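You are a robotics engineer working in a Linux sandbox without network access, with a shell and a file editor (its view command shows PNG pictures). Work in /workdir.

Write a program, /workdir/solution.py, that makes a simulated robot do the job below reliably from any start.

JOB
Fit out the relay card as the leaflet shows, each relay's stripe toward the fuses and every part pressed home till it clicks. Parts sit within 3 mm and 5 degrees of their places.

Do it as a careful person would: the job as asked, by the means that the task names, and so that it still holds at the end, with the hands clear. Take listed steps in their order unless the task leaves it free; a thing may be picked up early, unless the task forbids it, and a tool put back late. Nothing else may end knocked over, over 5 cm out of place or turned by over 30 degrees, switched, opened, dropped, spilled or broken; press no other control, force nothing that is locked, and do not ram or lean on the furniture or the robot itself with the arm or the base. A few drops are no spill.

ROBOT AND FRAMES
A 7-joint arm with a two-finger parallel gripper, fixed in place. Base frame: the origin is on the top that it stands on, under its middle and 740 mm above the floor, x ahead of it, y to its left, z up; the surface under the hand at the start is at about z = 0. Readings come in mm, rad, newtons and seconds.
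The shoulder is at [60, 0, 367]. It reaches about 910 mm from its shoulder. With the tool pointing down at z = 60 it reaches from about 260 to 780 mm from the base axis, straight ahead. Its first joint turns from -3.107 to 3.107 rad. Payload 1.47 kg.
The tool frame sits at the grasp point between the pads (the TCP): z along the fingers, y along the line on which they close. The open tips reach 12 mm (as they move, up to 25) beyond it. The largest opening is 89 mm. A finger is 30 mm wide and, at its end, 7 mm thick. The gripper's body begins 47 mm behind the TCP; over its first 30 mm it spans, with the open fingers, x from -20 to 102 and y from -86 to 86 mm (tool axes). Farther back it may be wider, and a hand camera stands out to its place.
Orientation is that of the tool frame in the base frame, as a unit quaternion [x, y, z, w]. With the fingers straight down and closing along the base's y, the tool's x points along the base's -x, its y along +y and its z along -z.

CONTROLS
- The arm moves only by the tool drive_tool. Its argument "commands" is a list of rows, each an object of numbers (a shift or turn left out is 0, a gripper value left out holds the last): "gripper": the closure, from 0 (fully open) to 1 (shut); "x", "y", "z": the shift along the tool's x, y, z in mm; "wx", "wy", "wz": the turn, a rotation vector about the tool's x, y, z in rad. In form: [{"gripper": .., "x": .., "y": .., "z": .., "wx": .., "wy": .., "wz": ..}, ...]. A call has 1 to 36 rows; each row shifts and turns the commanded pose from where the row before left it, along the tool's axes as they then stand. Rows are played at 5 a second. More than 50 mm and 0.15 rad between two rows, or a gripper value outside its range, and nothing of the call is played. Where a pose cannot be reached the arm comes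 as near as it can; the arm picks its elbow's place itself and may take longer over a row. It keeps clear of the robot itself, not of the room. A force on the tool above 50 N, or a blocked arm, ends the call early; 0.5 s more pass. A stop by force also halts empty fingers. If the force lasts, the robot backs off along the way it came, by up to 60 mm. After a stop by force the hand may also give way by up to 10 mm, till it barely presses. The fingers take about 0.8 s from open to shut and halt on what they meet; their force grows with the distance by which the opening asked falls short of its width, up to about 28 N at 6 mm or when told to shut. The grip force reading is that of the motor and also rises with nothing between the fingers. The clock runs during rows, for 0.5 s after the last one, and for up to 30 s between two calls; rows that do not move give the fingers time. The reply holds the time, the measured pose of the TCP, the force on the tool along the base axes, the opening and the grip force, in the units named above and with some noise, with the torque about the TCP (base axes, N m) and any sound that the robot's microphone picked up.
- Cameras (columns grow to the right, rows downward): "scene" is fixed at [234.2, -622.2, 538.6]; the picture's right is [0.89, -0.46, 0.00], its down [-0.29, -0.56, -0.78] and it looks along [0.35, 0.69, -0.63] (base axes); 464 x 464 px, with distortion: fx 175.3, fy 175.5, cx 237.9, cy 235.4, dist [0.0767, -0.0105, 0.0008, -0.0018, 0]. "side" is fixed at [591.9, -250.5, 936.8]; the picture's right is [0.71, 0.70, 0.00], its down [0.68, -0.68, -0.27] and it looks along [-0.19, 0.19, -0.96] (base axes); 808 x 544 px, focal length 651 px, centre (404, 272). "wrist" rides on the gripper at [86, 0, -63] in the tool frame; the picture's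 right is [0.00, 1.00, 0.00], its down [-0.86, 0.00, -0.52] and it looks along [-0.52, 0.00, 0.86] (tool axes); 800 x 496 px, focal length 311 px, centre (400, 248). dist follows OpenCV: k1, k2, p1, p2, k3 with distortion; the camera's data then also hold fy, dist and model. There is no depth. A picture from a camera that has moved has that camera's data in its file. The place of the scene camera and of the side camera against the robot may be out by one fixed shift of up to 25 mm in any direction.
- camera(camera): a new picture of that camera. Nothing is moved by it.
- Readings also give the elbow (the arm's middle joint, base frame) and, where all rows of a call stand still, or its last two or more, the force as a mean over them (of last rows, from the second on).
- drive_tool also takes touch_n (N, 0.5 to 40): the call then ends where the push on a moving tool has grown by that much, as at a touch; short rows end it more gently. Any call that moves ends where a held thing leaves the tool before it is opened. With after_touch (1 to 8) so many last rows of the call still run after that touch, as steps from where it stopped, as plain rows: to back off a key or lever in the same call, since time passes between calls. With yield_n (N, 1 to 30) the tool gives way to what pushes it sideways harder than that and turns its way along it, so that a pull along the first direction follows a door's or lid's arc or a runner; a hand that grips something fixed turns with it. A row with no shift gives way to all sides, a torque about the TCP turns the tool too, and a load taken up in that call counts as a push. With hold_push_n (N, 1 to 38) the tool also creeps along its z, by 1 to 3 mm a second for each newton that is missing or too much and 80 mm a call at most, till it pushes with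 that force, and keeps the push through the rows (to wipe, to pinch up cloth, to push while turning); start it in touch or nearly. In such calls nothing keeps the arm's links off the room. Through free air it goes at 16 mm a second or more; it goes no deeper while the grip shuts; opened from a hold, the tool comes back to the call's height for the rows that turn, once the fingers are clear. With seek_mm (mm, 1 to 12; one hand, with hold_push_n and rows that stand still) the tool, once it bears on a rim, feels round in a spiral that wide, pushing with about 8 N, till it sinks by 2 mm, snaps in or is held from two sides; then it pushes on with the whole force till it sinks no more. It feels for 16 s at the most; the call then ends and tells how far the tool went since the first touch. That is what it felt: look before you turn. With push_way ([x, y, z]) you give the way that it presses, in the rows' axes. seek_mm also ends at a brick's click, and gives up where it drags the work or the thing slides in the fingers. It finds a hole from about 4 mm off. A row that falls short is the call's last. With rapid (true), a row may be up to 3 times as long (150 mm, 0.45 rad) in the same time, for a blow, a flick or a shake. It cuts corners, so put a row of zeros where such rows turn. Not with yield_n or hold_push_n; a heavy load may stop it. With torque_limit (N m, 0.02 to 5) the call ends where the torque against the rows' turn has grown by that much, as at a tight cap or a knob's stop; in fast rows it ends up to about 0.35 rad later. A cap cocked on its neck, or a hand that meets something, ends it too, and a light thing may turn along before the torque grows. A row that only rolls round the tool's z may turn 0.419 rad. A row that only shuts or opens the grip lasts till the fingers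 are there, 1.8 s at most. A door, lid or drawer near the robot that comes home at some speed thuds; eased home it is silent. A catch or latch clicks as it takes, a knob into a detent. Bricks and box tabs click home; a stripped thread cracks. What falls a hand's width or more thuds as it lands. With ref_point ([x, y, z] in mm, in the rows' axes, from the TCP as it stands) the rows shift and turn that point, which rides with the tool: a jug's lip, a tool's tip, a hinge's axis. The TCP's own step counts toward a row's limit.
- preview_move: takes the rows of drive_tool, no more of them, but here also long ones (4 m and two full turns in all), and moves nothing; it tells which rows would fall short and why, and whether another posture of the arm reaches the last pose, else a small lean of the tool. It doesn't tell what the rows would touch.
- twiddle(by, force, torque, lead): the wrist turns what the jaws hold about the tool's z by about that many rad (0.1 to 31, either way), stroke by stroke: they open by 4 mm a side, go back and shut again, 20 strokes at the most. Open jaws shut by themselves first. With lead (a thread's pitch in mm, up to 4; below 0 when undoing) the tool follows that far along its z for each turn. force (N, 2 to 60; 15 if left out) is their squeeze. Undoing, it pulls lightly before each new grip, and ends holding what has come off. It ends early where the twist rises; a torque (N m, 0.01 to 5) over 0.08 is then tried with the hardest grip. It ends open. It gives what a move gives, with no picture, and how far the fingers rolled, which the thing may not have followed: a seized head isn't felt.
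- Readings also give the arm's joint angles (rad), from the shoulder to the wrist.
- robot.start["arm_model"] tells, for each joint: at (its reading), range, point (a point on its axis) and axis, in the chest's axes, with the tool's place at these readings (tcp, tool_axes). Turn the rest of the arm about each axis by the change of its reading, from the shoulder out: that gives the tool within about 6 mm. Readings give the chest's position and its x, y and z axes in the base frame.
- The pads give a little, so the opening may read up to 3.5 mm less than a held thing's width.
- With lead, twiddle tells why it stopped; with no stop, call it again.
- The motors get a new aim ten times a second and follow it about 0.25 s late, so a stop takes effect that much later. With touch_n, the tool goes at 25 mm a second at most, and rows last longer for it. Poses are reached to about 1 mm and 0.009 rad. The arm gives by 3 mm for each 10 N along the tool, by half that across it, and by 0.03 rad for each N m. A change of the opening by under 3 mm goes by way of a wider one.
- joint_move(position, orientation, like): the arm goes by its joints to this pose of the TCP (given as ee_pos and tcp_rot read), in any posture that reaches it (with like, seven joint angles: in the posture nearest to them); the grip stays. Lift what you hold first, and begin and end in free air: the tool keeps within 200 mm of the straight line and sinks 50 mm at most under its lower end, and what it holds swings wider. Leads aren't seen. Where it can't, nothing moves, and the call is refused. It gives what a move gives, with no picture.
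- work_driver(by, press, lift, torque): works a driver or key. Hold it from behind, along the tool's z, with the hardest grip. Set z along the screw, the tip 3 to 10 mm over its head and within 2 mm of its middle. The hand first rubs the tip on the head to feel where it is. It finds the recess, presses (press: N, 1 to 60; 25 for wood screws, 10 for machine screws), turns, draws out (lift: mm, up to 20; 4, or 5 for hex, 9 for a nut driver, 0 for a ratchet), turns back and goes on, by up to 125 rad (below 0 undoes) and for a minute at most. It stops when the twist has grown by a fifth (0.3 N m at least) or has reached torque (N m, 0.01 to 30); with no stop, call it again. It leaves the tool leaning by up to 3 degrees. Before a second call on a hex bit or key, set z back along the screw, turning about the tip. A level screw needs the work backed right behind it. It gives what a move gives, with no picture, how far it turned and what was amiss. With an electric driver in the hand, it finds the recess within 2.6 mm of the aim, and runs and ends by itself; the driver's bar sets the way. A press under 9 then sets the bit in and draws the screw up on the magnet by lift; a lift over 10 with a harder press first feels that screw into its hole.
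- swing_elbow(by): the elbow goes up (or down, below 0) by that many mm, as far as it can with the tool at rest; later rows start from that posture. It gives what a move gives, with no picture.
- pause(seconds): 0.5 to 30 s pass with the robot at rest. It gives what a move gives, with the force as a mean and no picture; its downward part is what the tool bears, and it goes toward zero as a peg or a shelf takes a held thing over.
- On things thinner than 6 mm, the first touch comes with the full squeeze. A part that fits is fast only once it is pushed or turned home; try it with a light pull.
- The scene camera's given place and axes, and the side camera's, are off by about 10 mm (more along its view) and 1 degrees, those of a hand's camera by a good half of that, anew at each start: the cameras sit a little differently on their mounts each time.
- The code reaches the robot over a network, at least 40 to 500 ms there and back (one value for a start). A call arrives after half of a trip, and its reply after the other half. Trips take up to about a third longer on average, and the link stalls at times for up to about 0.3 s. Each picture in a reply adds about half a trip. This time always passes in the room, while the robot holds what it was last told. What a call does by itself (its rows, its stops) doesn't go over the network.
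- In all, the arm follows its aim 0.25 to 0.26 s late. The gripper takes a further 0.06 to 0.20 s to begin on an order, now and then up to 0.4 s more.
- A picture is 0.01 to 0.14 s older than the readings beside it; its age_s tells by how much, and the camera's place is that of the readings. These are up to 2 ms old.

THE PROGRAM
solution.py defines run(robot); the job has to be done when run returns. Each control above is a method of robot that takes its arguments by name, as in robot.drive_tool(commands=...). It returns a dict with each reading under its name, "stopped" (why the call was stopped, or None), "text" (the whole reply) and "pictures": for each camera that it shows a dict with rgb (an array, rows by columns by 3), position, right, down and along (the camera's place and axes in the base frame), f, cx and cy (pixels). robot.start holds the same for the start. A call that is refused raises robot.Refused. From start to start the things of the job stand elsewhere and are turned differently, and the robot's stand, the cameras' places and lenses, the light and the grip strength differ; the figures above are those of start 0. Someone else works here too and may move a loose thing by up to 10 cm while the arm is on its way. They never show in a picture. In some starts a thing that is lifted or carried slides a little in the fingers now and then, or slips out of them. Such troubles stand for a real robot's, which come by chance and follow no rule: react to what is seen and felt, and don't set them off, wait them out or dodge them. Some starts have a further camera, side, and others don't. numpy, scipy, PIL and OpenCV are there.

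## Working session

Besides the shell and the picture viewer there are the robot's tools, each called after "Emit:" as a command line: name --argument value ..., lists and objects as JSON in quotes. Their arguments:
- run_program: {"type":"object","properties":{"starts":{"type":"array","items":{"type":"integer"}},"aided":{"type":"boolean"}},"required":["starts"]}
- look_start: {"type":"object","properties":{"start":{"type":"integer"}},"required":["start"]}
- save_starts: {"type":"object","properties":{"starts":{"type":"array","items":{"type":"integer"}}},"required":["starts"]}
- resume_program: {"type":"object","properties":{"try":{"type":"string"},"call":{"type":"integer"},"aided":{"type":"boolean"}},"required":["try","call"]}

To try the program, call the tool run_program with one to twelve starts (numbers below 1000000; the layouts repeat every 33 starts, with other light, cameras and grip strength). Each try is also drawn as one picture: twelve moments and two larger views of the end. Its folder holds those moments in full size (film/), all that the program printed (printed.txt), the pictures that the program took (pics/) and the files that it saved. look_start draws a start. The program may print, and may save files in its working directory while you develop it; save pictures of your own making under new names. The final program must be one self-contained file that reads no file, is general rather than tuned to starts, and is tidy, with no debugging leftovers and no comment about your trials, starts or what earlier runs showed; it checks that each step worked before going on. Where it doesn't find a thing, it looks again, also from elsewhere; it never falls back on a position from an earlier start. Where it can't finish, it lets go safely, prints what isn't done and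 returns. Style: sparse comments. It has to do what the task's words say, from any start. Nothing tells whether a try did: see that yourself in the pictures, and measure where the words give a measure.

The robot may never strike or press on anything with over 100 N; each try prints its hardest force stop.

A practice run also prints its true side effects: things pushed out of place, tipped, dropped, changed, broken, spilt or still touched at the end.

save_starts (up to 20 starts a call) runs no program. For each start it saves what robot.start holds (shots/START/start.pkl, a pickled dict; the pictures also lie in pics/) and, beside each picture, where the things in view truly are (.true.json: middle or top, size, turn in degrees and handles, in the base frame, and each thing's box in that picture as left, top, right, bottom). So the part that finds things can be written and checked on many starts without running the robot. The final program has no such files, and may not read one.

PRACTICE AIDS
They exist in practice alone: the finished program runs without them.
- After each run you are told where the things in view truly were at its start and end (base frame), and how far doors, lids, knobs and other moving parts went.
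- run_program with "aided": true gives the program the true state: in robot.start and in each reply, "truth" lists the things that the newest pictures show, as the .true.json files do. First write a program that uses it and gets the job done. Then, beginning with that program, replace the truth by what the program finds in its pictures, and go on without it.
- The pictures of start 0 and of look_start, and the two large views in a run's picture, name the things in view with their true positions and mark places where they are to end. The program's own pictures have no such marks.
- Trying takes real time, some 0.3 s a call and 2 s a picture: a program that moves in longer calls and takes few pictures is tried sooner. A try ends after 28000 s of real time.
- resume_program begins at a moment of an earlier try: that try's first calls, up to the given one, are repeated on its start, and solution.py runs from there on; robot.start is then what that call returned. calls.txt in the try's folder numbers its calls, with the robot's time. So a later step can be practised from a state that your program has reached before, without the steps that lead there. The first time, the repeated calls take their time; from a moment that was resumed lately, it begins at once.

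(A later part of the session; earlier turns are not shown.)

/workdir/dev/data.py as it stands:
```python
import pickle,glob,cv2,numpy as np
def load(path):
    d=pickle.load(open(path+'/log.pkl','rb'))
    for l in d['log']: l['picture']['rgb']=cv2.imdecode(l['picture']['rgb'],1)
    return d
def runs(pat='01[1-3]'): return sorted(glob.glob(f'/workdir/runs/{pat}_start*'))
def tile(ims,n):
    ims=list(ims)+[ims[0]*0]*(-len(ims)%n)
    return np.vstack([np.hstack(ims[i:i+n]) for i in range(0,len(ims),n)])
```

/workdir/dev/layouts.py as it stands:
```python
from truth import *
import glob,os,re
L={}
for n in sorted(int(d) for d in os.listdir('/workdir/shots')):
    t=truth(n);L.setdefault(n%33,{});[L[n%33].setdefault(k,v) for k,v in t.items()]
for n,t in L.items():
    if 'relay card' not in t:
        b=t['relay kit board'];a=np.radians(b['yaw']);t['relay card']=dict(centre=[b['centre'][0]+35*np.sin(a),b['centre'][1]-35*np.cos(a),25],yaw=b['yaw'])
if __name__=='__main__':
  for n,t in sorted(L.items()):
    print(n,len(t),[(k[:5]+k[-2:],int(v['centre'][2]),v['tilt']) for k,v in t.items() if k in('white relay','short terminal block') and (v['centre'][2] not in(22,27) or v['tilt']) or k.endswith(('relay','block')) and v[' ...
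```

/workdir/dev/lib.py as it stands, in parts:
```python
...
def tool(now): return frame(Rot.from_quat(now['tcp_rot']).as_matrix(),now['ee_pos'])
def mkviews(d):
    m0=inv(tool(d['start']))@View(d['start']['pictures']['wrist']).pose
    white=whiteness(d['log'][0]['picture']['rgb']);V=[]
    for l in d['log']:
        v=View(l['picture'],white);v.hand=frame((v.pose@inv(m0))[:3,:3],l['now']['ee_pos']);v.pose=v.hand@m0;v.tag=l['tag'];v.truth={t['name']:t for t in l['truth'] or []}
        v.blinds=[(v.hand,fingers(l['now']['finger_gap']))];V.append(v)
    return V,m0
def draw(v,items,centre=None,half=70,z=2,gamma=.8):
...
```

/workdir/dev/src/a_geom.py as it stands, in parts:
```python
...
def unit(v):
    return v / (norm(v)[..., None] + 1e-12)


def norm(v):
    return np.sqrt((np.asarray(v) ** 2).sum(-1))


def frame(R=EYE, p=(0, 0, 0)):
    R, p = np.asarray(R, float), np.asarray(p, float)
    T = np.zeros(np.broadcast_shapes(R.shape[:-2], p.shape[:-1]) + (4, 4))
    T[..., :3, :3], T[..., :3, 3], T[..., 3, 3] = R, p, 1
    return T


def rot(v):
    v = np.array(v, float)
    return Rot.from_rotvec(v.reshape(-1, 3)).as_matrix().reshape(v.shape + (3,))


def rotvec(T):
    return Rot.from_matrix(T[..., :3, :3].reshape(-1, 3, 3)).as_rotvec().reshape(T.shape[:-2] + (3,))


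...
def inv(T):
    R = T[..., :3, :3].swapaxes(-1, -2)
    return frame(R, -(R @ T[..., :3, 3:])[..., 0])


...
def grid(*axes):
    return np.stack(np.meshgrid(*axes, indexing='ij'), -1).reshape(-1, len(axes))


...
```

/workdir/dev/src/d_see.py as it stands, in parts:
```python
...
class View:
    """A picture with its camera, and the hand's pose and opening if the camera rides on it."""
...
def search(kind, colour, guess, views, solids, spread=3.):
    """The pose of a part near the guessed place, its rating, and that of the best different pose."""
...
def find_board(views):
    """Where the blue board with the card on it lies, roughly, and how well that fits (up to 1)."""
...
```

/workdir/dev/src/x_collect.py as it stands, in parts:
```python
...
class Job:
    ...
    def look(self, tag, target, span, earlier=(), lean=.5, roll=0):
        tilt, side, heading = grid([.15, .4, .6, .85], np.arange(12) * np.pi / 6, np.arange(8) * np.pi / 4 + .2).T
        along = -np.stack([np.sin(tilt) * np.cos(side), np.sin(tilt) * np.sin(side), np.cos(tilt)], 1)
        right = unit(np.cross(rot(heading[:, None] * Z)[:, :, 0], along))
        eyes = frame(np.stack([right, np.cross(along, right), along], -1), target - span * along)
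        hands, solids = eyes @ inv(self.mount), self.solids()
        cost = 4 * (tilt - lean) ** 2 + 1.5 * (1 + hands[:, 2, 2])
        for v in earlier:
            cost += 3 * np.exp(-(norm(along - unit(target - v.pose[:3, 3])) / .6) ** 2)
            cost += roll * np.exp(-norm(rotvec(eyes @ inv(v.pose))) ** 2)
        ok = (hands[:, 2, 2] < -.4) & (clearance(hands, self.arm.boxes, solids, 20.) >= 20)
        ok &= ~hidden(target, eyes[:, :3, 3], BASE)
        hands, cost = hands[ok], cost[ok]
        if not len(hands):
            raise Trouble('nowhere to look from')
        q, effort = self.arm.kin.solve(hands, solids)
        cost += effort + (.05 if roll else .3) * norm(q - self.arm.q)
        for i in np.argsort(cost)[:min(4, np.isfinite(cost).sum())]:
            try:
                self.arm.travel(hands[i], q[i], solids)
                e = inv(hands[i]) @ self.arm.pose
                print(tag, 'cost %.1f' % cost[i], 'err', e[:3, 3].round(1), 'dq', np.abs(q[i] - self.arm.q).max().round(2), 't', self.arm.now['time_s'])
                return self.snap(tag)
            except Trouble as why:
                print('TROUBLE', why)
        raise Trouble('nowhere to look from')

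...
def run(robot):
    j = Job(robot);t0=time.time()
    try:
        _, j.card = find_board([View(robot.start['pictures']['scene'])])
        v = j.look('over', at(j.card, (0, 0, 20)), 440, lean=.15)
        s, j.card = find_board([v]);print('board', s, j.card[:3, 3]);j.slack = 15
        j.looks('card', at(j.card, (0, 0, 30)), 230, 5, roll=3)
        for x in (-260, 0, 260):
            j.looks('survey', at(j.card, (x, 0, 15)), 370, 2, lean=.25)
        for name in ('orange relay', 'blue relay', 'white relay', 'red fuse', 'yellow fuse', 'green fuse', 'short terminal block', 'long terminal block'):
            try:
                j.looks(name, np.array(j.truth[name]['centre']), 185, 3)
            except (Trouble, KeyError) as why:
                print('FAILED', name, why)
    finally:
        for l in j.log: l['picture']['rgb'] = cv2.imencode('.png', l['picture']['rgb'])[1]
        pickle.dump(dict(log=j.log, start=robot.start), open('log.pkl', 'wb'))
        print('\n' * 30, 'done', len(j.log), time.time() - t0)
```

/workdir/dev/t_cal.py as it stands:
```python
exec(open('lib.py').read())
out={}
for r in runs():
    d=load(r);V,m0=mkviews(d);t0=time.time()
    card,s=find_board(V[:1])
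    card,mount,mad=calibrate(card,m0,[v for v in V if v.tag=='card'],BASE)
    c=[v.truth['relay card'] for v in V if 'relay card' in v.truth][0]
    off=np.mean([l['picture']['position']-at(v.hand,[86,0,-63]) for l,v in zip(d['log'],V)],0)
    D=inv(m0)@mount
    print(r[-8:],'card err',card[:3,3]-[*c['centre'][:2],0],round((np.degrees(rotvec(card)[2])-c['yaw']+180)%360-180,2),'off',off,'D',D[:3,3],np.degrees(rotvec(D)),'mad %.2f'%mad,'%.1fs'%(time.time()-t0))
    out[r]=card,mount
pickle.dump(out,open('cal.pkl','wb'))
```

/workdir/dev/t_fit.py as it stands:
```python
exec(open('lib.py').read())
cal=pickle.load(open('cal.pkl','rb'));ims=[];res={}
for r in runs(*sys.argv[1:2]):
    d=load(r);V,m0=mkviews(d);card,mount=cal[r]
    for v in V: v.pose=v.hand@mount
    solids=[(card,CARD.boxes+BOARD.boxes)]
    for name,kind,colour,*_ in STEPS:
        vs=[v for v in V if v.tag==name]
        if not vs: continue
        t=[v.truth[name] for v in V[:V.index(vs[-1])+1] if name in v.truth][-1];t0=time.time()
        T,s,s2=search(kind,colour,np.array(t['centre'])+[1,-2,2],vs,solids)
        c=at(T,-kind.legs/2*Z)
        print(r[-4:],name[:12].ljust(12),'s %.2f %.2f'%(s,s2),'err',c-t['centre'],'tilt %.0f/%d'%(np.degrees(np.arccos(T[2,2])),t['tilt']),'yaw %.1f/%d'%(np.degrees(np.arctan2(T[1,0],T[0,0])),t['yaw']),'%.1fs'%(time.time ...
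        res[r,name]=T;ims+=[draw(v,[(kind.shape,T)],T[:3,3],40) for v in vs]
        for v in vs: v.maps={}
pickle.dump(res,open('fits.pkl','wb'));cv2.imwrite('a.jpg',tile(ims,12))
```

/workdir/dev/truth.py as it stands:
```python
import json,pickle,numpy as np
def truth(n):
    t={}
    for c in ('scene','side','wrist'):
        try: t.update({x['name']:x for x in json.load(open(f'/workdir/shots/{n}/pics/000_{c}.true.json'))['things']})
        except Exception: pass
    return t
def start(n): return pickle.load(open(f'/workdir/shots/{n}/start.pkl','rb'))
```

```bash
cd /workdir/dev; sed -i "s/if 'relay card' not in t:/if 'relay card' not in t and 'relay kit board' in t:/" layouts.py; python layouts.py
python - <<'E'
s=open('src/x_collect.py').read()
a=s.index('        tilt, side, heading = grid');b=s.index('        ok = (hands')
s=s[:a]+'''        tilt, side, heading, far = grid([.15, .4, .6, .85], np.arange(12) * np.pi / 6, np.arange(8) * np.pi / 4 + .2, [1, 1.35]).T
        along = -np.stack([np.sin(tilt) * np.cos(side), np.sin(tilt) * np.sin(side), np.cos(tilt)], 1)
        right = unit(np.cross(rot(heading[:, None] * Z)[:, :, 0], along))
        eyes = frame(np.stack([right, np.cross(along, right), along], -1), target - span * far[:, None] * along)
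        hands, solids = eyes @ inv(self.mount), self.solids()
        cost = 4 * (tilt - lean) ** 2 + 1.5 * (1 + hands[:, 2, 2]) + 4 * (far - 1)
        for v in earlier:
            apart = norm(along - unit(target - v.eye))
            cost += 3 * np.exp(-(apart / .6) ** 2) + 6 * np.exp(-(apart / .3) ** 2)
            cost += roll * np.exp(-norm(rotvec(eyes @ inv(v.pose))) ** 2)
'''+s[b:]
s=s.replace("                print(tag, 'cost","                if 0: print(tag, 'cost").replace("print('\\n' * 30, 'done'","print('done'").replace("_, j.card =","j.card, _ =").replace("s, j.card = find_board([v]);print('board', s, j.card[:3, 3])","j.card, s = find_board([v])")
open('src/x_collect.py','w').write(s)
E
cat src/a_geom.py src/b_things.py src/c_arm.py src/d_see.py src/x_collect.py > ../solution.py; OMP_NUM_THREADS=1 python fake.py 4 | tail -3; rm -f log.pkl
```

```text
0 11 []
1 11 [('whiteay', 18, 0), ('yellose', 10, 97), ('long ck', 18, 25)]
2 10 [('whiteay', 18, 0)]
3 11 [('orangay', 14, 90), ('shortck', 13, 0)]
4 11 [('blue ay', 14, 90), ('greense', 7, 69)]
5 11 [('whiteay', 18, 0)]
6 11 [('greense', 13, 103)]
7 11 []
8 11 [('whiteay', 18, 0), ('shortck', 13, 0)]
9 11 [('whiteay', 18, 0), ('red fse', 11, 116), ('greense', 7, 69)]
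10 11 [('whiteay', 18, 0), ('shortck', 13, 0)]
11 11 [('shortck', 13, 0)]
12 10 [('yellose', 11, 95), ('greense', 9, 69)]
13 11 [('shortck', 13, 0)]
14 10 [('red fse', 9, 75)]
15 10 [('shortck', 12, 90)]
16 11 [('orangay', 14, 90), ('long ck', 8, 90)]
17 11 [('red fse', 19, 63)]
18 11 []
19 10 [('blue ay', 17, 60)]
20 11 []
21 11 [('yellose', 11, 75)]
22 11 [('orangay', 18, 58), ('greense', 13, 106), ('shortck', 13, 0)]
23 10 [('yellose', 9, 85), ('shortck', 13, 0)]
24 9 [('blue ay', 18, 58)]
25 11 [('blue ay', 14, 90)]
26 11 []
27 11 [('shortck', 13, 0)]
28 11 [('whiteay', 18, 0), ('shortck', 13, 0), ('long ck', 17, 90)]
29 9 [('shortck', 13, 0)]
30 11 [('orangay', 14, 90), ('whiteay', 18, 0), ('red fse', 8, 70), ('shortck', 8, 90), ('long ck', 8, 90)]
31 10 [('shortck', 12, 90)]
32 10 []
  jm [-0.43  0.74 -0.01  1.61 -0.07  0.76 -1.37]
done 36 77.45280957221985
77.53294825553894
```

Emit:
run_program --starts '[67,74,76,81,82,83,88,94,96,71]' --aided true

```text
start 67: the program ran to its end; ended at 241 s after 132 calls; force stops 0; side effects: none; picture: runs/012_start67/film.png
truly, at the start (base frame, mm): orange relay middle [431.0, 129.0, 27.0], turned 174.0 degrees; blue relay middle [424.0, -76.0, 27.0], turned 151.0 degrees; white relay middle [352.0, 262.0, 18.0], turned -59.0 degrees; red fuse middle [415.0, -226.0, 14.0], turned 58.0 degrees; yellow fuse middle [403.0, -464.0, 10.0], turned 94.0 degrees; green fuse middle [370.0, -275.0, 14.0], turned -114.0 degrees; short terminal block middle [185.0, -283.0, 22.0], turned -153.0 degrees; long terminal block middle [159.0, -337.0, 18.0], turned 80.0 degrees; relay card middle [275.0, -130.0, 25.0], turned -90.0 degrees; relay kit board middle [310.0, -130.0, 12.0], turned -90.0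 degrees
truly, at the end (base frame, mm): orange relay middle [431.0, 129.0, 27.0], turned 174.0 degrees; blue relay middle [424.0, -76.0, 27.0], turned 151.0 degrees; white relay middle [352.0, 262.0, 18.0], turned -59.0 degrees; red fuse middle [415.0, -226.0, 14.0], turned 58.0 degrees; yellow fuse middle [403.0, -464.0, 10.0], turned 94.0 degrees; green fuse middle [370.0, -275.0, 14.0], turned -114.0 degrees; short terminal block middle [185.0, -283.0, 22.0], turned -153.0 degrees; long terminal block middle [159.0, -337.0, 18.0], turned 80.0 degrees; relay card middle [275.0, -130.0, 25.0], turned -90.0 degrees; relay kit board middle [310.0, -130.0, 12.0], turned -90.0 degrees
done 36 451.3602523803711

start 74: the program ran to its end; ended at 318 s after 143 calls; force stops 0; side effects: none; picture: runs/012_start74/film.png
truly, at the start (base frame, mm): orange relay middle [186.0, -227.0, 27.0], turned -99.0 degrees; blue relay middle [387.0, -275.0, 27.0], turned -178.0 degrees; white relay middle [310.0, -19.0, 18.0], turned 84.0 degrees; red fuse middle [324.0, -383.0, 14.0], turned -64.0 degrees; yellow fuse middle [234.0, -650.0, 14.0], turned 60.0 degrees; green fuse middle [386.0, -501.0, 14.0], turned -89.0 degrees; short terminal block middle [207.0, -788.0, 13.0], turned -136.0 degrees; long terminal block middle [254.0, -542.0, 22.0], turned 132.0 degrees; relay card middle [225.0, -380.0, 25.0], turned -90.0 degrees; relay kit board middle [260.0, -380.0, 12.0], turned -90.0 degrees
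truly, at the end (base frame, mm): orange relay middle [186.0, -227.0, 27.0], turned -99.0 degrees; blue relay middle [387.0, -275.0, 27.0], turned -178.0 degrees; white relay middle [310.0, -19.0, 18.0], turned 84.0 degrees; red fuse middle [324.0, -383.0, 14.0], turned -64.0 degrees; yellow fuse middle [234.0, -650.0, 14.0], turned 60.0 degrees; green fuse middle [386.0, -501.0, 14.0], turned -89.0 degrees; short terminal block middle [207.0, -788.0, 13.0], turned -136.0 degrees; long terminal block middle [254.0, -542.0, 22.0], turned 132.0 degrees; relay card middle [225.0, -380.0, 25.0], turned -90.0 degrees; relay kit board middle [260.0, -380.0, 12.0], turned -90.0 degrees; relay card leaflet middle [529.0, -419.0, 133.0], turned -91.0 degrees
done 36 516.3180451393127

start 76: the program ran to its end; ended at 269 s after 136 calls; force stops 0; side effects: none; picture: runs/012_start76/film.png
truly, at the start (base frame, mm): orange relay middle [305.0, 346.0, 27.0], turned 4.0 degrees; blue relay middle [365.0, 395.0, 27.0], turned -123.0 degrees; white relay middle [123.0, 377.0, 18.0], turned -167.0 degrees; red fuse middle [720.0, 307.0, 14.0], turned -167.0 degrees; yellow fuse middle [533.0, 334.0, 14.0], turned 63.0 degrees; green fuse middle [632.0, 146.0, 14.0], turned 167.0 degrees; short terminal block middle [675.0, 95.0, 13.0], turned -18.0 degrees; long terminal block middle [519.0, 124.0, 22.0], turned 157.0 degrees; relay card middle [480.0, 225.0, 25.0], turned 0.0 degrees; relay kit board middle [480.0, 260.0, 12.0], turned 0.0 degrees
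truly, at the end (base frame, mm): orange relay middle [305.0, 346.0, 27.0], turned 4.0 degrees; blue relay middle [365.0, 395.0, 27.0], turned -123.0 degrees; white relay middle [123.0, 377.0, 18.0], turned -167.0 degrees; red fuse middle [720.0, 307.0, 14.0], turned -167.0 degrees; yellow fuse middle [533.0, 334.0, 14.0], turned 63.0 degrees; green fuse middle [632.0, 146.0, 14.0], turned 167.0 degrees; short terminal block middle [675.0, 95.0, 13.0], turned -18.0 degrees; long terminal block middle [519.0, 124.0, 22.0], turned 157.0 degrees; relay card middle [480.0, 225.0, 25.0], turned 0.0 degrees; relay kit board middle [480.0, 260.0, 12.0], turned 0.0 degrees; relay card leaflet middle [494.0, 531.0, 133.0], turned 0.0 degrees
done 36 511.2834451198578

start 81: the program ran to its end; ended at 277 s after 142 calls; force stops 0; side effects: none; picture: runs/012_start81/film.png
truly, at the start (base frame, mm): orange relay middle [258.0, 93.0, 27.0], turned 52.0 degrees; blue relay middle [537.0, 7.0, 27.0], turned 148.0 degrees; white relay middle [338.0, 178.0, 27.0], turned 180.0 degrees; red fuse middle [489.0, -27.0, 14.0], turned 172.0 degrees; yellow fuse middle [533.0, -318.0, 14.0], turned 45.0 degrees; green fuse middle [433.0, 28.0, 14.0], turned 169.0 degrees; short terminal block middle [467.0, -321.0, 12.0], turned 154.0 degrees; long terminal block middle [672.0, -269.0, 22.0], turned -44.0 degrees; relay card leaflet middle [675.0, 70.0, 133.0], turned -45.0 degrees; relay card middle [463.0, -145.0, 25.0], turned -45.0 degrees; relay kit board middle [488.0, -120.0, 12.0], turned -45.0 degrees
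truly, at the end (base frame, mm): orange relay middle [258.0, 93.0, 27.0], turned 52.0 degrees; blue relay middle [537.0, 7.0, 27.0], turned 148.0 degrees; white relay middle [338.0, 178.0, 27.0], turned 180.0 degrees; red fuse middle [489.0, -27.0, 14.0], turned 172.0 degrees; yellow fuse middle [533.0, -318.0, 14.0], turned 45.0 degrees; green fuse middle [433.0, 28.0, 14.0], turned 169.0 degrees; short terminal block middle [467.0, -321.0, 12.0], turned 154.0 degrees; long terminal block middle [672.0, -269.0, 22.0], turned -44.0 degrees; relay kit board middle [488.0, -120.0, 12.0], turned -45.0 degrees; relay card middle [463.0, -145.0, 25.0], turned -45.0 degrees; relay card leaflet middle [675.0, 70.0, 133.0], turned -45.0 degrees
done 36 479.34123182296753

start 82: the program ran to its end; ended at 236 s after 138 calls; force stops 0; side effects: none; picture: runs/012_start82/film.png
truly, at the start (base frame, mm): orange relay middle [-25.0, 288.0, 14.0], turned -39.0 degrees; blue relay middle [-76.0, 360.0, 18.0], turned 34.0 degrees; white relay middle [247.0, 352.0, 27.0], turned 45.0 degrees; red fuse middle [328.0, 395.0, 14.0], turned -88.0 degrees; yellow fuse middle [623.0, 289.0, 14.0], turned 63.0 degrees; green fuse middle [271.0, 400.0, 14.0], turned 114.0 degrees; short terminal block middle [566.0, 135.0, 22.0], turned -165.0 degrees; long terminal block middle [507.0, 97.0, 8.0], turned 101.0 degrees; relay card middle [330.0, 225.0, 25.0], turned 0.0 degrees; relay kit board middle [330.0, 260.0, 12.0], turned 0.0 degrees; relay card leaflet middle [330.0, 525.0, 133.0], turned 0.0 degrees
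truly, at the end (base frame, mm): orange relay middle [-25.0, 288.0, 14.0], turned -39.0 degrees; blue relay middle [-76.0, 360.0, 18.0], turned 34.0 degrees; white relay middle [247.0, 352.0, 27.0], turned 45.0 degrees; red fuse middle [328.0, 395.0, 14.0], turned -88.0 degrees; yellow fuse middle [623.0, 289.0, 14.0], turned 63.0 degrees; green fuse middle [271.0, 400.0, 14.0], turned 114.0 degrees; short terminal block middle [566.0, 135.0, 22.0], turned -165.0 degrees; long terminal block middle [507.0, 97.0, 8.0], turned 101.0 degrees; relay card middle [330.0, 225.0, 25.0], turned 0.0 degrees; relay kit board middle [330.0, 260.0, 12.0], turned 0.0 degrees
done 36 434.3638348579407

start 83: the program ran to its end; ended at 271 s after 136 calls; force stops 0; side effects: none; picture: runs/012_start83/film.png
truly, at the start (base frame, mm): orange relay middle [536.0, 443.0, 27.0], turned -70.0 degrees; blue relay middle [309.0, 310.0, 27.0], turned 108.0 degrees; white relay middle [177.0, 355.0, 27.0], turned 165.0 degrees; red fuse middle [723.0, 264.0, 19.0], turned 8.0 degrees; yellow fuse middle [683.0, 190.0, 14.0], turned 77.0 degrees; green fuse middle [456.0, 390.0, 14.0], turned -65.0 degrees; short terminal block middle [533.0, 391.0, 22.0], turned -15.0 degrees; long terminal block middle [651.0, 327.0, 22.0], turned -19.0 degrees; relay card middle [480.0, 275.0, 25.0], turned 0.0 degrees; relay kit board middle [480.0, 310.0, 12.0], turned 0.0 degrees
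truly, at the end (base frame, mm): orange relay middle [536.0, 443.0, 27.0], turned -70.0 degrees; blue relay middle [309.0, 310.0, 27.0], turned 108.0 degrees; white relay middle [177.0, 355.0, 27.0], turned 165.0 degrees; red fuse middle [723.0, 264.0, 19.0], turned 8.0 degrees; yellow fuse middle [683.0, 190.0, 14.0], turned 77.0 degrees; green fuse middle [456.0, 390.0, 14.0], turned -65.0 degrees; short terminal block middle [533.0, 391.0, 22.0], turned -15.0 degrees; long terminal block middle [651.0, 327.0, 22.0], turned -19.0 degrees; relay kit board middle [480.0, 310.0, 12.0], turned 0.0 degrees; relay card middle [480.0, 275.0, 25.0], turned 0.0 degrees; relay card leaflet middle [480.0, 575.0, 133.0], turned 0.0 degrees
done 36 494.00909972190857

start 88: the program ran to its end; ended at 252 s after 139 calls; force stops 0; side effects: none; picture: runs/012_start88/film.png
truly, at the start (base frame, mm): orange relay middle [421.0, 411.0, 18.0], turned -4.0 degrees; blue relay middle [61.0, 268.0, 27.0], turned 141.0 degrees; white relay middle [154.0, 374.0, 27.0], turned -69.0 degrees; red fuse middle [318.0, 371.0, 14.0], turned 97.0 degrees; yellow fuse middle [645.0, 387.0, 14.0], turned -140.0 degrees; green fuse middle [701.0, 155.0, 13.0], turned 180.0 degrees; short terminal block middle [758.0, 258.0, 13.0], turned -43.0 degrees; long terminal block middle [291.0, 324.0, 22.0], turned 141.0 degrees; relay card middle [380.0, 225.0, 25.0], turned 0.0 degrees; relay kit board middle [380.0, 260.0, 12.0], turned 0.0 degrees; relay card leaflet middle [380.0, 525.0, 133.0], turned 0.0 degrees
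truly, at the end (base frame, mm): orange relay middle [421.0, 411.0, 18.0], turned -4.0 degrees; blue relay middle [61.0, 268.0, 27.0], turned 141.0 degrees; white relay middle [154.0, 374.0, 27.0], turned -69.0 degrees; red fuse middle [318.0, 371.0, 14.0], turned 97.0 degrees; yellow fuse middle [645.0, 387.0, 14.0], turned -140.0 degrees; green fuse middle [701.0, 155.0, 13.0], turned 180.0 degrees; short terminal block middle [758.0, 258.0, 13.0], turned -43.0 degrees; long terminal block middle [291.0, 324.0, 22.0], turned 141.0 degrees; relay kit board middle [380.0, 260.0, 12.0], turned 0.0 degrees; relay card middle [380.0, 225.0, 25.0], turned 0.0 degrees; relay card leaflet middle [380.0, 525.0, 133.0], turned 0.0 degrees
done 36 460.4716303348541

start 94: the program ran to its end; ended at 260 s after 136 calls; force stops 0; side effects: none; picture: runs/012_start94/film.png
truly, at the start (base frame, mm): orange relay middle [295.0, -137.0, 27.0], turned 35.0 degrees; blue relay middle [434.0, -129.0, 27.0], turned -57.0 degrees; white relay middle [446.0, 18.0, 18.0], turned 97.0 degrees; red fuse middle [292.0, -630.0, 14.0], turned -72.0 degrees; yellow fuse middle [147.0, -548.0, 5.0], turned 129.0 degrees; green fuse middle [178.0, -311.0, 14.0], turned -11.0 degrees; short terminal block middle [265.0, -729.0, 13.0], turned 28.0 degrees; long terminal block middle [199.0, -683.0, 17.0], turned -4.0 degrees; relay card leaflet middle [575.0, -317.0, 133.0], turned -91.0 degrees; relay kit board middle [310.0, -330.0, 12.0], turned -90.0 degrees; relay card middle [275.0, -330.0, 25.0], turned -90.0 degrees
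truly, at the end (base frame, mm): orange relay middle [295.0, -137.0, 27.0], turned 35.0 degrees; blue relay middle [434.0, -129.0, 27.0], turned -57.0 degrees; white relay middle [446.0, 18.0, 18.0], turned 97.0 degrees; red fuse middle [292.0, -630.0, 14.0], turned -72.0 degrees; yellow fuse middle [147.0, -548.0, 5.0], turned 129.0 degrees; green fuse middle [178.0, -311.0, 14.0], turned -11.0 degrees; short terminal block middle [265.0, -729.0, 13.0], turned 28.0 degrees; long terminal block middle [199.0, -683.0, 17.0], turned -4.0 degrees; relay card middle [275.0, -330.0, 25.0], turned -90.0 degrees; relay kit board middle [310.0, -330.0, 12.0], turned -90.0 degrees
done 36 468.44844698905945

start 96: the program ran to its end; ended at 280 s after 142 calls; force stops 0; side effects: none; picture: runs/012_start96/film.png
truly, at the start (base frame, mm): orange relay middle [205.0, 256.0, 14.0], turned 148.0 degrees; blue relay middle [318.0, 71.0, 27.0], turned -57.0 degrees; white relay middle [249.0, 319.0, 18.0], turned -85.0 degrees; red fuse middle [724.0, -217.0, 8.0], turned 135.0 degrees; yellow fuse middle [773.0, -184.0, 5.0], turned -18.0 degrees; green fuse middle [546.0, -253.0, 14.0], turned 131.0 degrees; short terminal block middle [580.0, 80.0, 8.0], turned 40.0 degrees; long terminal block middle [461.0, -272.0, 8.0], turned -127.0 degrees; relay card leaflet middle [631.0, 189.0, 133.0], turned -45.0 degrees; relay kit board middle [453.0, -14.0, 12.0], turned -45.0 degrees; relay card middle [428.0, -39.0, 25.0], turned -45.0 degrees
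truly, at the end (base frame, mm): orange relay middle [205.0, 256.0, 14.0], turned 148.0 degrees; blue relay middle [318.0, 71.0, 27.0], turned -57.0 degrees; white relay middle [249.0, 319.0, 18.0], turned -85.0 degrees; red fuse middle [724.0, -217.0, 8.0], turned 135.0 degrees; yellow fuse middle [773.0, -184.0, 5.0], turned -18.0 degrees; green fuse middle [546.0, -253.0, 14.0], turned 131.0 degrees; short terminal block middle [580.0, 80.0, 8.0], turned 40.0 degrees; long terminal block middle [461.0, -272.0, 8.0], turned -127.0 degrees; relay card middle [428.0, -39.0, 25.0], turned -45.0 degrees; relay kit board middle [453.0, -14.0, 12.0], turned -45.0 degrees
done 36 464.22334337234497

start 71: the program ran to its end; ended at 277 s after 138 calls; force stops 0; side effects: none; picture: runs/012_start71/film.png
truly, at the start (base frame, mm): orange relay middle [189.0, 302.0, 27.0], turned -144.0 degrees; blue relay middle [330.0, 422.0, 27.0], turned 110.0 degrees; white relay middle [158.0, 467.0, 18.0], turned 146.0 degrees; red fuse middle [669.0, 208.0, 14.0], turned -146.0 degrees; yellow fuse middle [806.0, 269.0, 5.0], turned -41.0 degrees; green fuse middle [638.0, 307.0, 14.0], turned -25.0 degrees; short terminal block middle [389.0, 441.0, 22.0], turned -36.0 degrees; long terminal block middle [638.0, 415.0, 22.0], turned -103.0 degrees; relay card middle [430.0, 275.0, 25.0], turned 0.0 degrees; relay kit board middle [430.0, 310.0, 12.0], turned 0.0 degrees
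truly, at the end (base frame, mm): orange relay middle [189.0, 302.0, 27.0], turned -144.0 degrees; blue relay middle [330.0, 422.0, 27.0], turned 110.0 degrees; white relay middle [158.0, 467.0, 18.0], turned 146.0 degrees; red fuse middle [669.0, 208.0, 14.0], turned -146.0 degrees; yellow fuse middle [806.0, 269.0, 5.0], turned -41.0 degrees; green fuse middle [638.0, 307.0, 14.0], turned -25.0 degrees; short terminal block middle [389.0, 441.0, 22.0], turned -36.0 degrees; long terminal block middle [638.0, 415.0, 22.0], turned -103.0 degrees; relay kit board middle [430.0, 310.0, 12.0], turned 0.0 degrees; relay card middle [430.0, 275.0, 25.0], turned 0.0 degrees; relay card leaflet middle [426.0, 575.0, 133.0], turned 0.0 degrees
done 36 508.72056913375854
```

```bash
cd /workdir/dev
python t_cal.py | cut -c1-130; (python t_fit.py 012 > fit.txt &) ; python t_spot.py 012 > spot.txt; sleep 5; awk '{e=0}1' fit.txt | python -c "
import sys,re,numpy as np
for l in sys.stdin:
    m=re.search(r's (\S+) (\S+) err \[(.*)\] tilt (\d+)/(\d+)',l);e=np.array(m[3].split(),float)
    if np.abs(e).max()>1.2 or float(m[1])<.95 or float(m[1])-float(m[2])<.2 or min(abs(int(m[4])-int(m[5])),abs(180-int(m[4])-int(m[5])))>3: print(l[:100].rstrip())
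"
```

```text
_start36 card err [ 0.39 -0.07 -0.08] -0.11 off [ 0.4  -0.58  0.35] D [-3.72 -1.7   1.37] [-0.28  0.08  0.19] mad 0.30 13.1s
_start37 card err [ 0.36 -0.29 -0.24] -0.04 off [-0.69  0.51  0.31] D [-7.11 -5.9   2.82] [ 0.09 -0.12  0.33] mad 0.30 12.5s
_start52 card err [0.16 0.77 0.23] -0.04 off [-1.03 -0.2   0.39] D [-4.38  5.5   2.48] [0.17 0.12 0.35] mad 0.27 12.5s
_start67 card err [ 2.5  -1.73 -0.11] -0.08 off [ -0.31   1.49 -10.07] D [  2.65  -5.63 -25.53] [0.29 0.98 0.37] mad 0.38 12.4s
_start71 card err [0.07 0.64 0.29] -0.0 off [-0.95 -0.3   0.36] D [2.47 1.82 4.2 ] [-0.01  0.01 -0.65] mad 0.34 12.6s
_start74 card err [ 0.63 -0.1  -0.66] -0.05 off [-0.44 -0.68  0.3 ] D [ -1.29   4.86 -11.57] [-0.45  0.04  0.48] mad 0.31 12.3s
_start76 card err [-0.05  0.71 -0.23] 0.09 off [0.7  0.26 0.28] D [-7.29 -2.87 -4.25] [-0.15 -0.11 -0.35] mad 0.33 12.6s
_start81 card err [ 0.84  0.44 -0.05] 0.12 off [0.31 0.96 0.33] D [-2.04 -0.69  3.28] [-0.02  0.25 -0.31] mad 0.29 12.9s
_start82 card err [-0.13  0.63  0.12] -0.12 off [-0.94 -0.68  0.53] D [-3.42  7.04  7.61] [-0.27 -0.65 -0.04] mad 0.29 12.0s
_start83 card err [-0.15  0.7   0.08] 0.15 off [0.33 0.96 0.48] D [-2.84  1.39  8.68] [-0.42 -0.04  0.42] mad 0.35 12.3s
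_start88 card err [-0.11  0.75 -0.26] 0.15 off [0.82 0.07 0.42] D [ 3.36 -4.18  5.15] [-0.04  0.52 -0.3 ] mad 0.33 12.5s
_start94 card err [ 0.67 -0.18  0.02] 0.06 off [-0.36  0.79  0.4 ] D [-1.06  5.34  5.47] [ 0.58 -0.41  0.44] mad 0.29 12.3s
_start96 card err [0.52 0.83 0.1 ] 0.06 off [0.95 0.49 0.29] D [ 2.72 -1.7  -4.88] [0.13 0.18 0.21] mad 0.31 12.6s
Still running in the background as job /tmp/bash_jobs.1000/2bf6d0213677 (pid 2742).
```

```bash
cd /workdir/dev; cat > t.py <<'E'
exec(open('lib.py').read())
from truth import *
d=load('/workdir/runs/012_start67')
for now,p in [(d['start'],d['start']['pictures']['wrist'])]+[(l['now'],l['picture']) for l in d['log'][:7]]:
    m=inv(tool(now))@View(p).pose;print(m[:3,3],np.degrees(Rot.from_matrix(m[:3,:3]).as_euler('xyz')),{k:v for k,v in p.items() if k in('f','cx','cy','dist','age_s')},p['rgb'].shape)
for n in sorted(int(d) for d in os.listdir('../shots')):
    s=start(n);m=inv(tool(s))@View(s['pictures']['wrist']).pose
    if norm(m[:3,3]-[86,0,-63])>2: print(n,m[:3,3])
cal=pickle.load(open('cal.pkl','rb'));V,m0=mkviews(d);card,mount=cal['/workdir/runs/012_start67']
for v in V: v.pose=v.hand@mount
cv2.imwrite('b.jpg',tile([draw(v,[(CARD,card)],z=1) for v in V[:6]],2))
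E
python t.py; head -30 spot.txt | cut -c1-150
```

```text
[ 79.4   0.7 -52.6] [-31.16   0.07  89.96] {'f': 311.3, 'cx': 400.0, 'cy': 248.0, 'age_s': 0.022} (496, 800, 3)
[ 79.24   0.66 -52.65] [-31.16   0.05  89.92] {'f': 311.3, 'cx': 400.0, 'cy': 248.0, 'age_s': 0.032} (496, 800, 3)
[ 79.44   0.36 -52.85] [-31.14   0.06  89.91] {'f': 311.3, 'cx': 400.0, 'cy': 248.0, 'age_s': 0.044} (496, 800, 3)
[ 80.95  -0.02 -52.53] [-31.05   0.01  89.97] {'f': 311.3, 'cx': 400.0, 'cy': 248.0, 'age_s': 0.037} (496, 800, 3)
[ 79.86   0.61 -53.34] [-31.19   0.06  89.98] {'f': 311.3, 'cx': 400.0, 'cy': 248.0, 'age_s': 0.024} (496, 800, 3)
[ 79.78   0.91 -52.15] [-31.11   0.13  89.94] {'f': 311.3, 'cx': 400.0, 'cy': 248.0, 'age_s': 0.044} (496, 800, 3)
[ 79.75  -0.59 -52.53] [-31.18  -0.01  89.91] {'f': 311.3, 'cx': 400.0, 'cy': 248.0, 'age_s': 0.016} (496, 800, 3)
[ 79.97  -0.44 -52.79] [-31.11  -0.05  89.94] {'f': 311.3, 'cx': 400.0, 'cy': 248.0, 'age_s': 0.022} (496, 800, 3)
29 [ 83.7   0.7 -59.2]
```

View /workdir/dev/b.jpg

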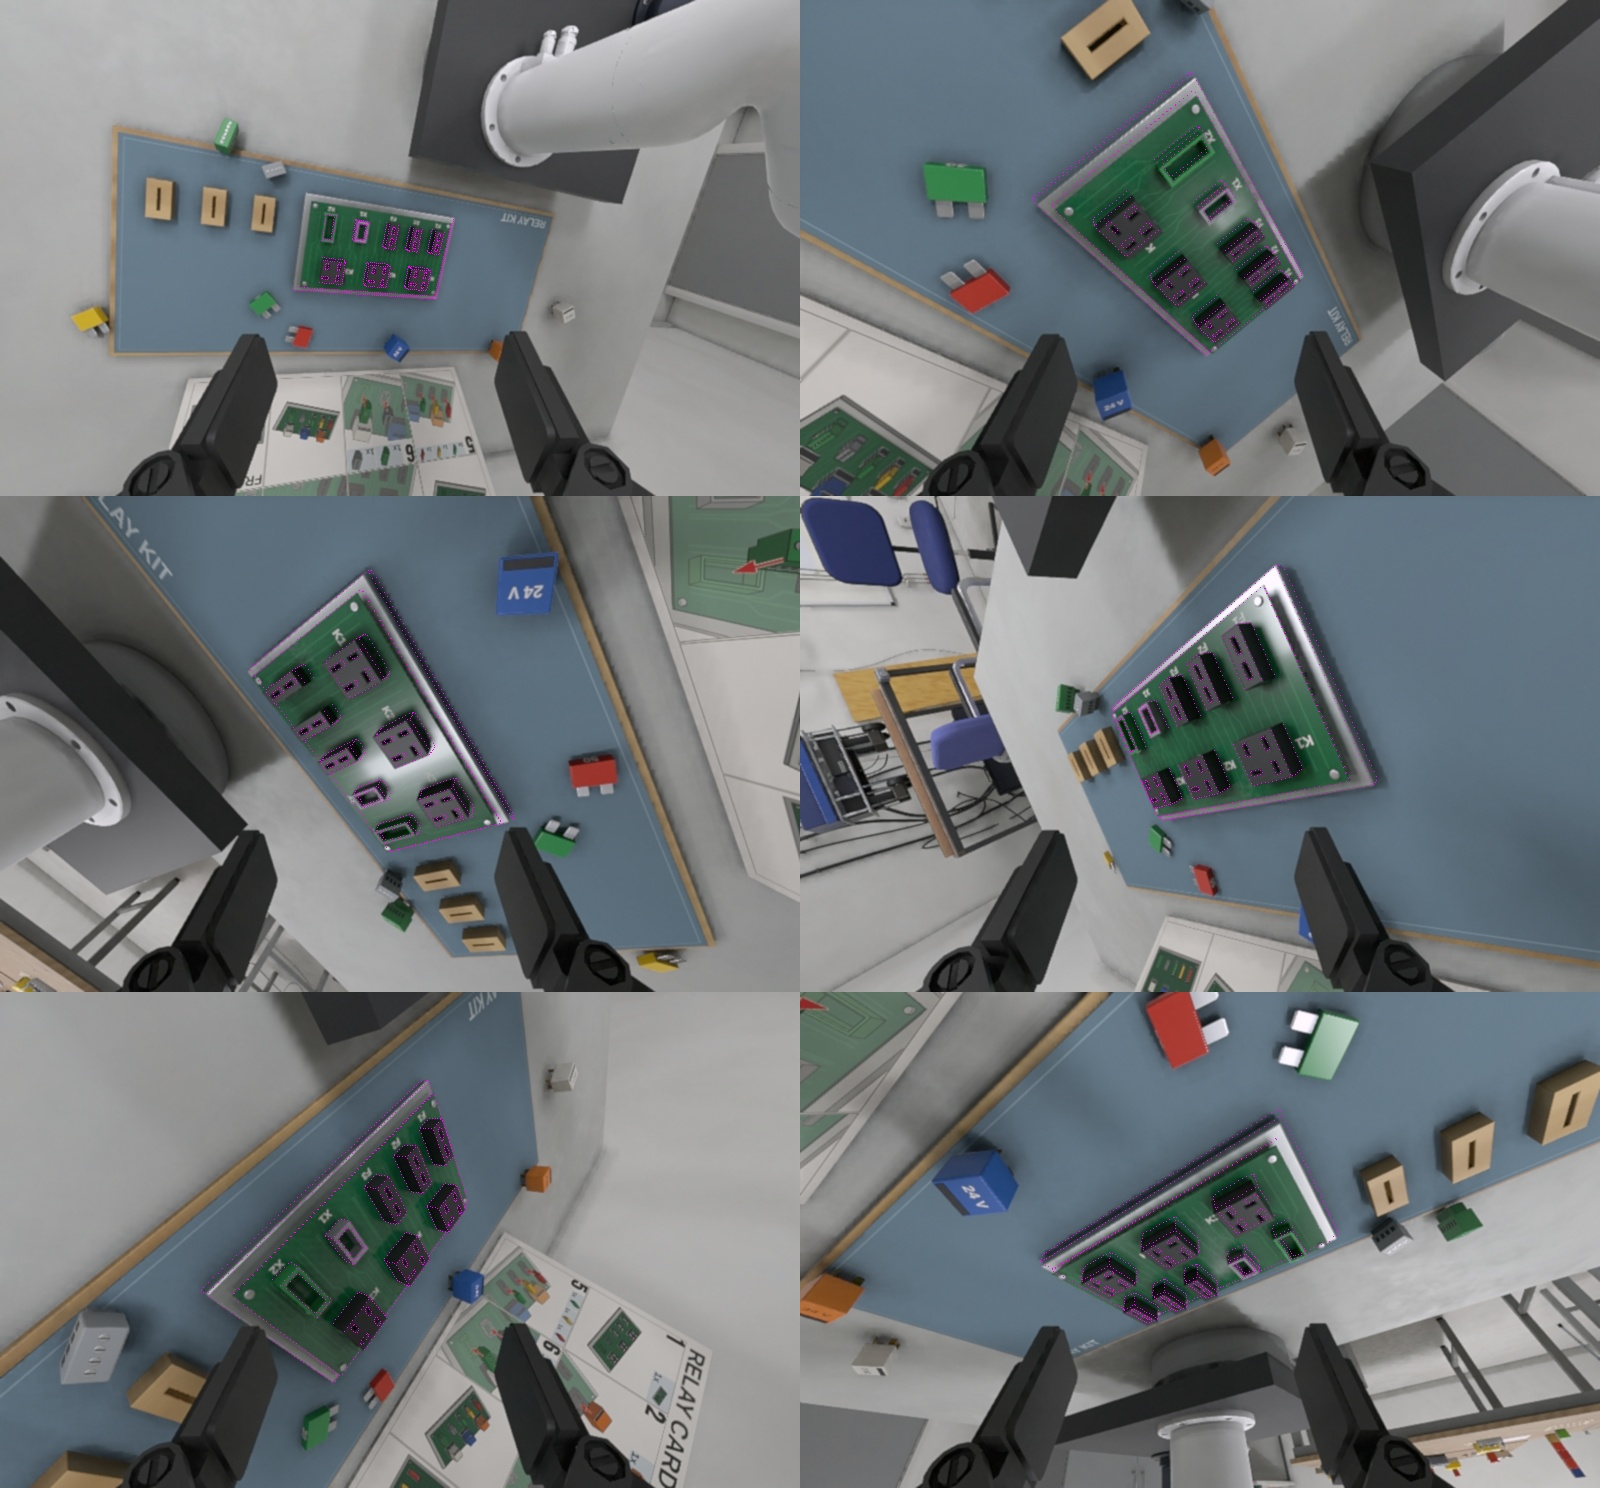

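```bash
cd /workdir/dev; sleep 200; cat /tmp/bash_jobs.1000/2bf6d0213677/stdout | tail -n +14; python - <<'E'
import re
for l in open('spot.txt'):
    if 'leaflet' in l:
        v=[float(x) for x in re.findall(r'-?\d+\.\d*',l)];print(l[:17],round(v[1]-v[5],1),round(v[2]-v[6]+98.5,1));continue
    c=[tuple(map(float,m)) for m in re.findall(r'e(\S+) d(\d+)>(\S+) s(\S+)',l)]
    good=[x for x in c if x[2]<2.5];bad=[x for x in c if x[2]>8]
    if not good or max(x[3] for x in good)<.8 or bad and max(x[3] for x in bad)>.6: print(l.rstrip()[:130])
E
```

```text
rt67 orange relay s 0.88 0.36 err [-0.52  0.08  3.4 ] tilt 2/0 yaw 173.3/174 3.7s
rt67 blue relay   s 1.00 0.54 err [ 0.59 -0.    2.81] tilt 2/0 yaw 152.6/151 3.6s
rt67 white relay  s 0.87 0.48 err [ 0.29 -0.82  2.38] tilt 1/0 yaw -58.4/-59 3.7s
rt67 red fuse     s 1.46 0.86 err [-0.43 -0.57  3.28] tilt 93/90 yaw -54.8/58 2.1s
rt67 yellow fuse  s 0.95 0.44 err [-0.11  0.27  3.23] tilt 99/97 yaw 89.0/94 2.1s
rt67 green fuse   s 0.80 0.35 err [ 0.19 -0.45  3.22] tilt 91/90 yaw 66.3/-114 2.3s
rt67 short termin s 0.66 0.25 err [ 0.15 -1.11  2.86] tilt 1/0 yaw 28.1/-153 2.2s
rt67 long termina s 0.46 0.10 err [ 0.16 -0.51  3.97] tilt 23/25 yaw 82.4/80 2.4s
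rt74 red fuse     s 1.76 0.83 err [-0.18 -0.32 -1.4 ] tilt 90/90 yaw 8.4/-64 2.0s
rt74 short termin s 0.72 0.39 err [-0.34 -0.5  -0.91] tilt 1/0 yaw 43.7/-136 2.0s
rt74 long termina s 0.92 0.26 err [-0.22 -0.19 -0.95] tilt 1/0 yaw 131.7/132 2.8s
rt76 short termin s 0.67 0.26 err [ 0.22  0.43 -0.47] tilt 1/0 yaw 162.2/-18 2.0s
rt81 short termin s 0.82 0.42 err [-0.09 -0.09  0.2 ] tilt 91/90 yaw 154.6/154 2.4s
rt81 long termina s 0.91 0.25 err [-0.14  0.25 -0.22] tilt 1/0 yaw 135.3/-44 2.3s
rt82 orange relay s 0.70 0.49 err [ 0.3  -0.07 -0.1 ] tilt 90/90 yaw -39.2/-39 4.2s
rt82 blue relay   s 0.74 0.24 err [-0.47 -0.09 -0.2 ] tilt 1/0 yaw 34.7/34 3.4s
rt82 short termin s 0.94 0.31 err [-0.09 -0.41  0.03] tilt 1/0 yaw 14.0/-165 2.0s
rt83 orange relay s 0.91 0.36 err [-0.17 -0.05  0.04] tilt 1/0 yaw -69.8/-70 3.5s
rt83 short termin s 0.94 0.33 err [-0.02 -0.3  -0.39] tilt 1/0 yaw 165.7/-15 2.0s
rt88 orange relay s 0.82 0.56 err [-0.13  0.39 -0.56] tilt 58/58 yaw -3.1/-4 3.4s
rt88 yellow fuse  s 1.70 0.92 err [ 0.04 -0.12 -1.26] tilt 90/90 yaw 66.8/-140 1.8s
rt88 short termin s 0.73 0.28 err [-0.32  0.34 -0.49] tilt 1/0 yaw 138.1/-43 2.0s
rt94 short termin s 0.64 0.34 err [-0.12 -0.27 -0.25] tilt 0/0 yaw 28.3/28 2.6s
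rt94 long termina s 0.58 0.09 err [-0.38 -0.27  0.32] tilt 90/90 yaw 175.6/-4 2.6s
rt96 orange relay s 0.58 0.38 err [0.1  0.18 0.25] tilt 89/90 yaw 105.2/148 3.8s
rt96 long termina s 0.80 0.21 err [-0.42 -0.06 -0.1 ] tilt 88/90 yaw -135.1/-127 2.3s
rt67 leaflet 0.16 1.1 2.1
   blue relay   e0.53 d12>3.2 s0.87 6.5s
   red fuse     e0.56 d7>4.1 s1.45 3.1s
   green fuse   e0.39 d5>0.6 s0.76 | e0.20 d214>221.6 s0.45 5.2s
   long termina e0.30 d12>2.3 s0.56 | e0.18 d24>4.0 s0.19 6.1s
   white relay  e0.08 d19>6.7 s0.75 | e0.20 d29>12.5 s0.74 | e0.24 d19>8.8 s0.63 15.6s
   short termin e0.33 d6>2.2 s0.74 | e0.11 d562>564.1 s-0.53 | e0.07 d186>173.8 s-0.21 8.2s
rt71 leaflet 0.17 -0.2 -0.2
   long termina e0.38 d6>0.9 s0.79 | e0.16 d32>14.7 s0.21 5.8s
rt74 leaflet 0.19 -1.2 0.2
   white relay  e0.09 d772>771.3 s0.64 | e0.47 d19>0.7 s1.11 | e0.47 d12>0.9 s1.09 15.9s
   short termin e0.30 d5>1.6 s0.90 | e0.17 d760>752.6 s0.70 | e0.01 d589>596.0 s-0.22 8.6s
rt76 leaflet 0.20 0.5 0.1
rt81 leaflet 0.20 -1.0 -1.6
   green fuse   e0.61 d7>1.0 s1.38 | e0.22 d382>380.3 s0.65 4.9s
   long termina e0.41 d6>0.8 s0.78 | e0.20 d31>4.1 s-0.09 5.6s
rt82 leaflet 0.18 -0.4 -0.4
   green fuse   e0.43 d7>1.0 s1.24 | e0.18 d383>392.7 s0.88 4.5s
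   short termin e0.29 d8>0.9 s0.78 | e0.04 d597>606.4 s0.34 | e0.14 d376>380.0 s0.60 7.8s
rt83 leaflet 0.21 -1.3 -0.1
   long termina e0.36 d6>2.2 s0.70 | e0.17 d32>15.4 s0.07 6.5s
rt88 leaflet 0.17 -1.7 0.4
   orange relay e0.42 d22>2.8 s0.81 6.8s
   short termin e0.21 d12>7.1 s0.19 | e0.08 d711>713.0 s0.46 | e0.15 d395>405.1 s0.64 7.9s
rt94 leaflet 0.19 -1.6 -0.7
   long termina e0.42 d11>1.3 s0.69 | e0.14 d30>8.1 s-0.50 5.6s
rt96 leaflet 0.19 0.6 -0.2
   short termin e0.24 d15>3.3 s0.55 | e0.11 d41>43.6 s0.25 | e0.12 d443>432.0 s0.52 7.4s
```

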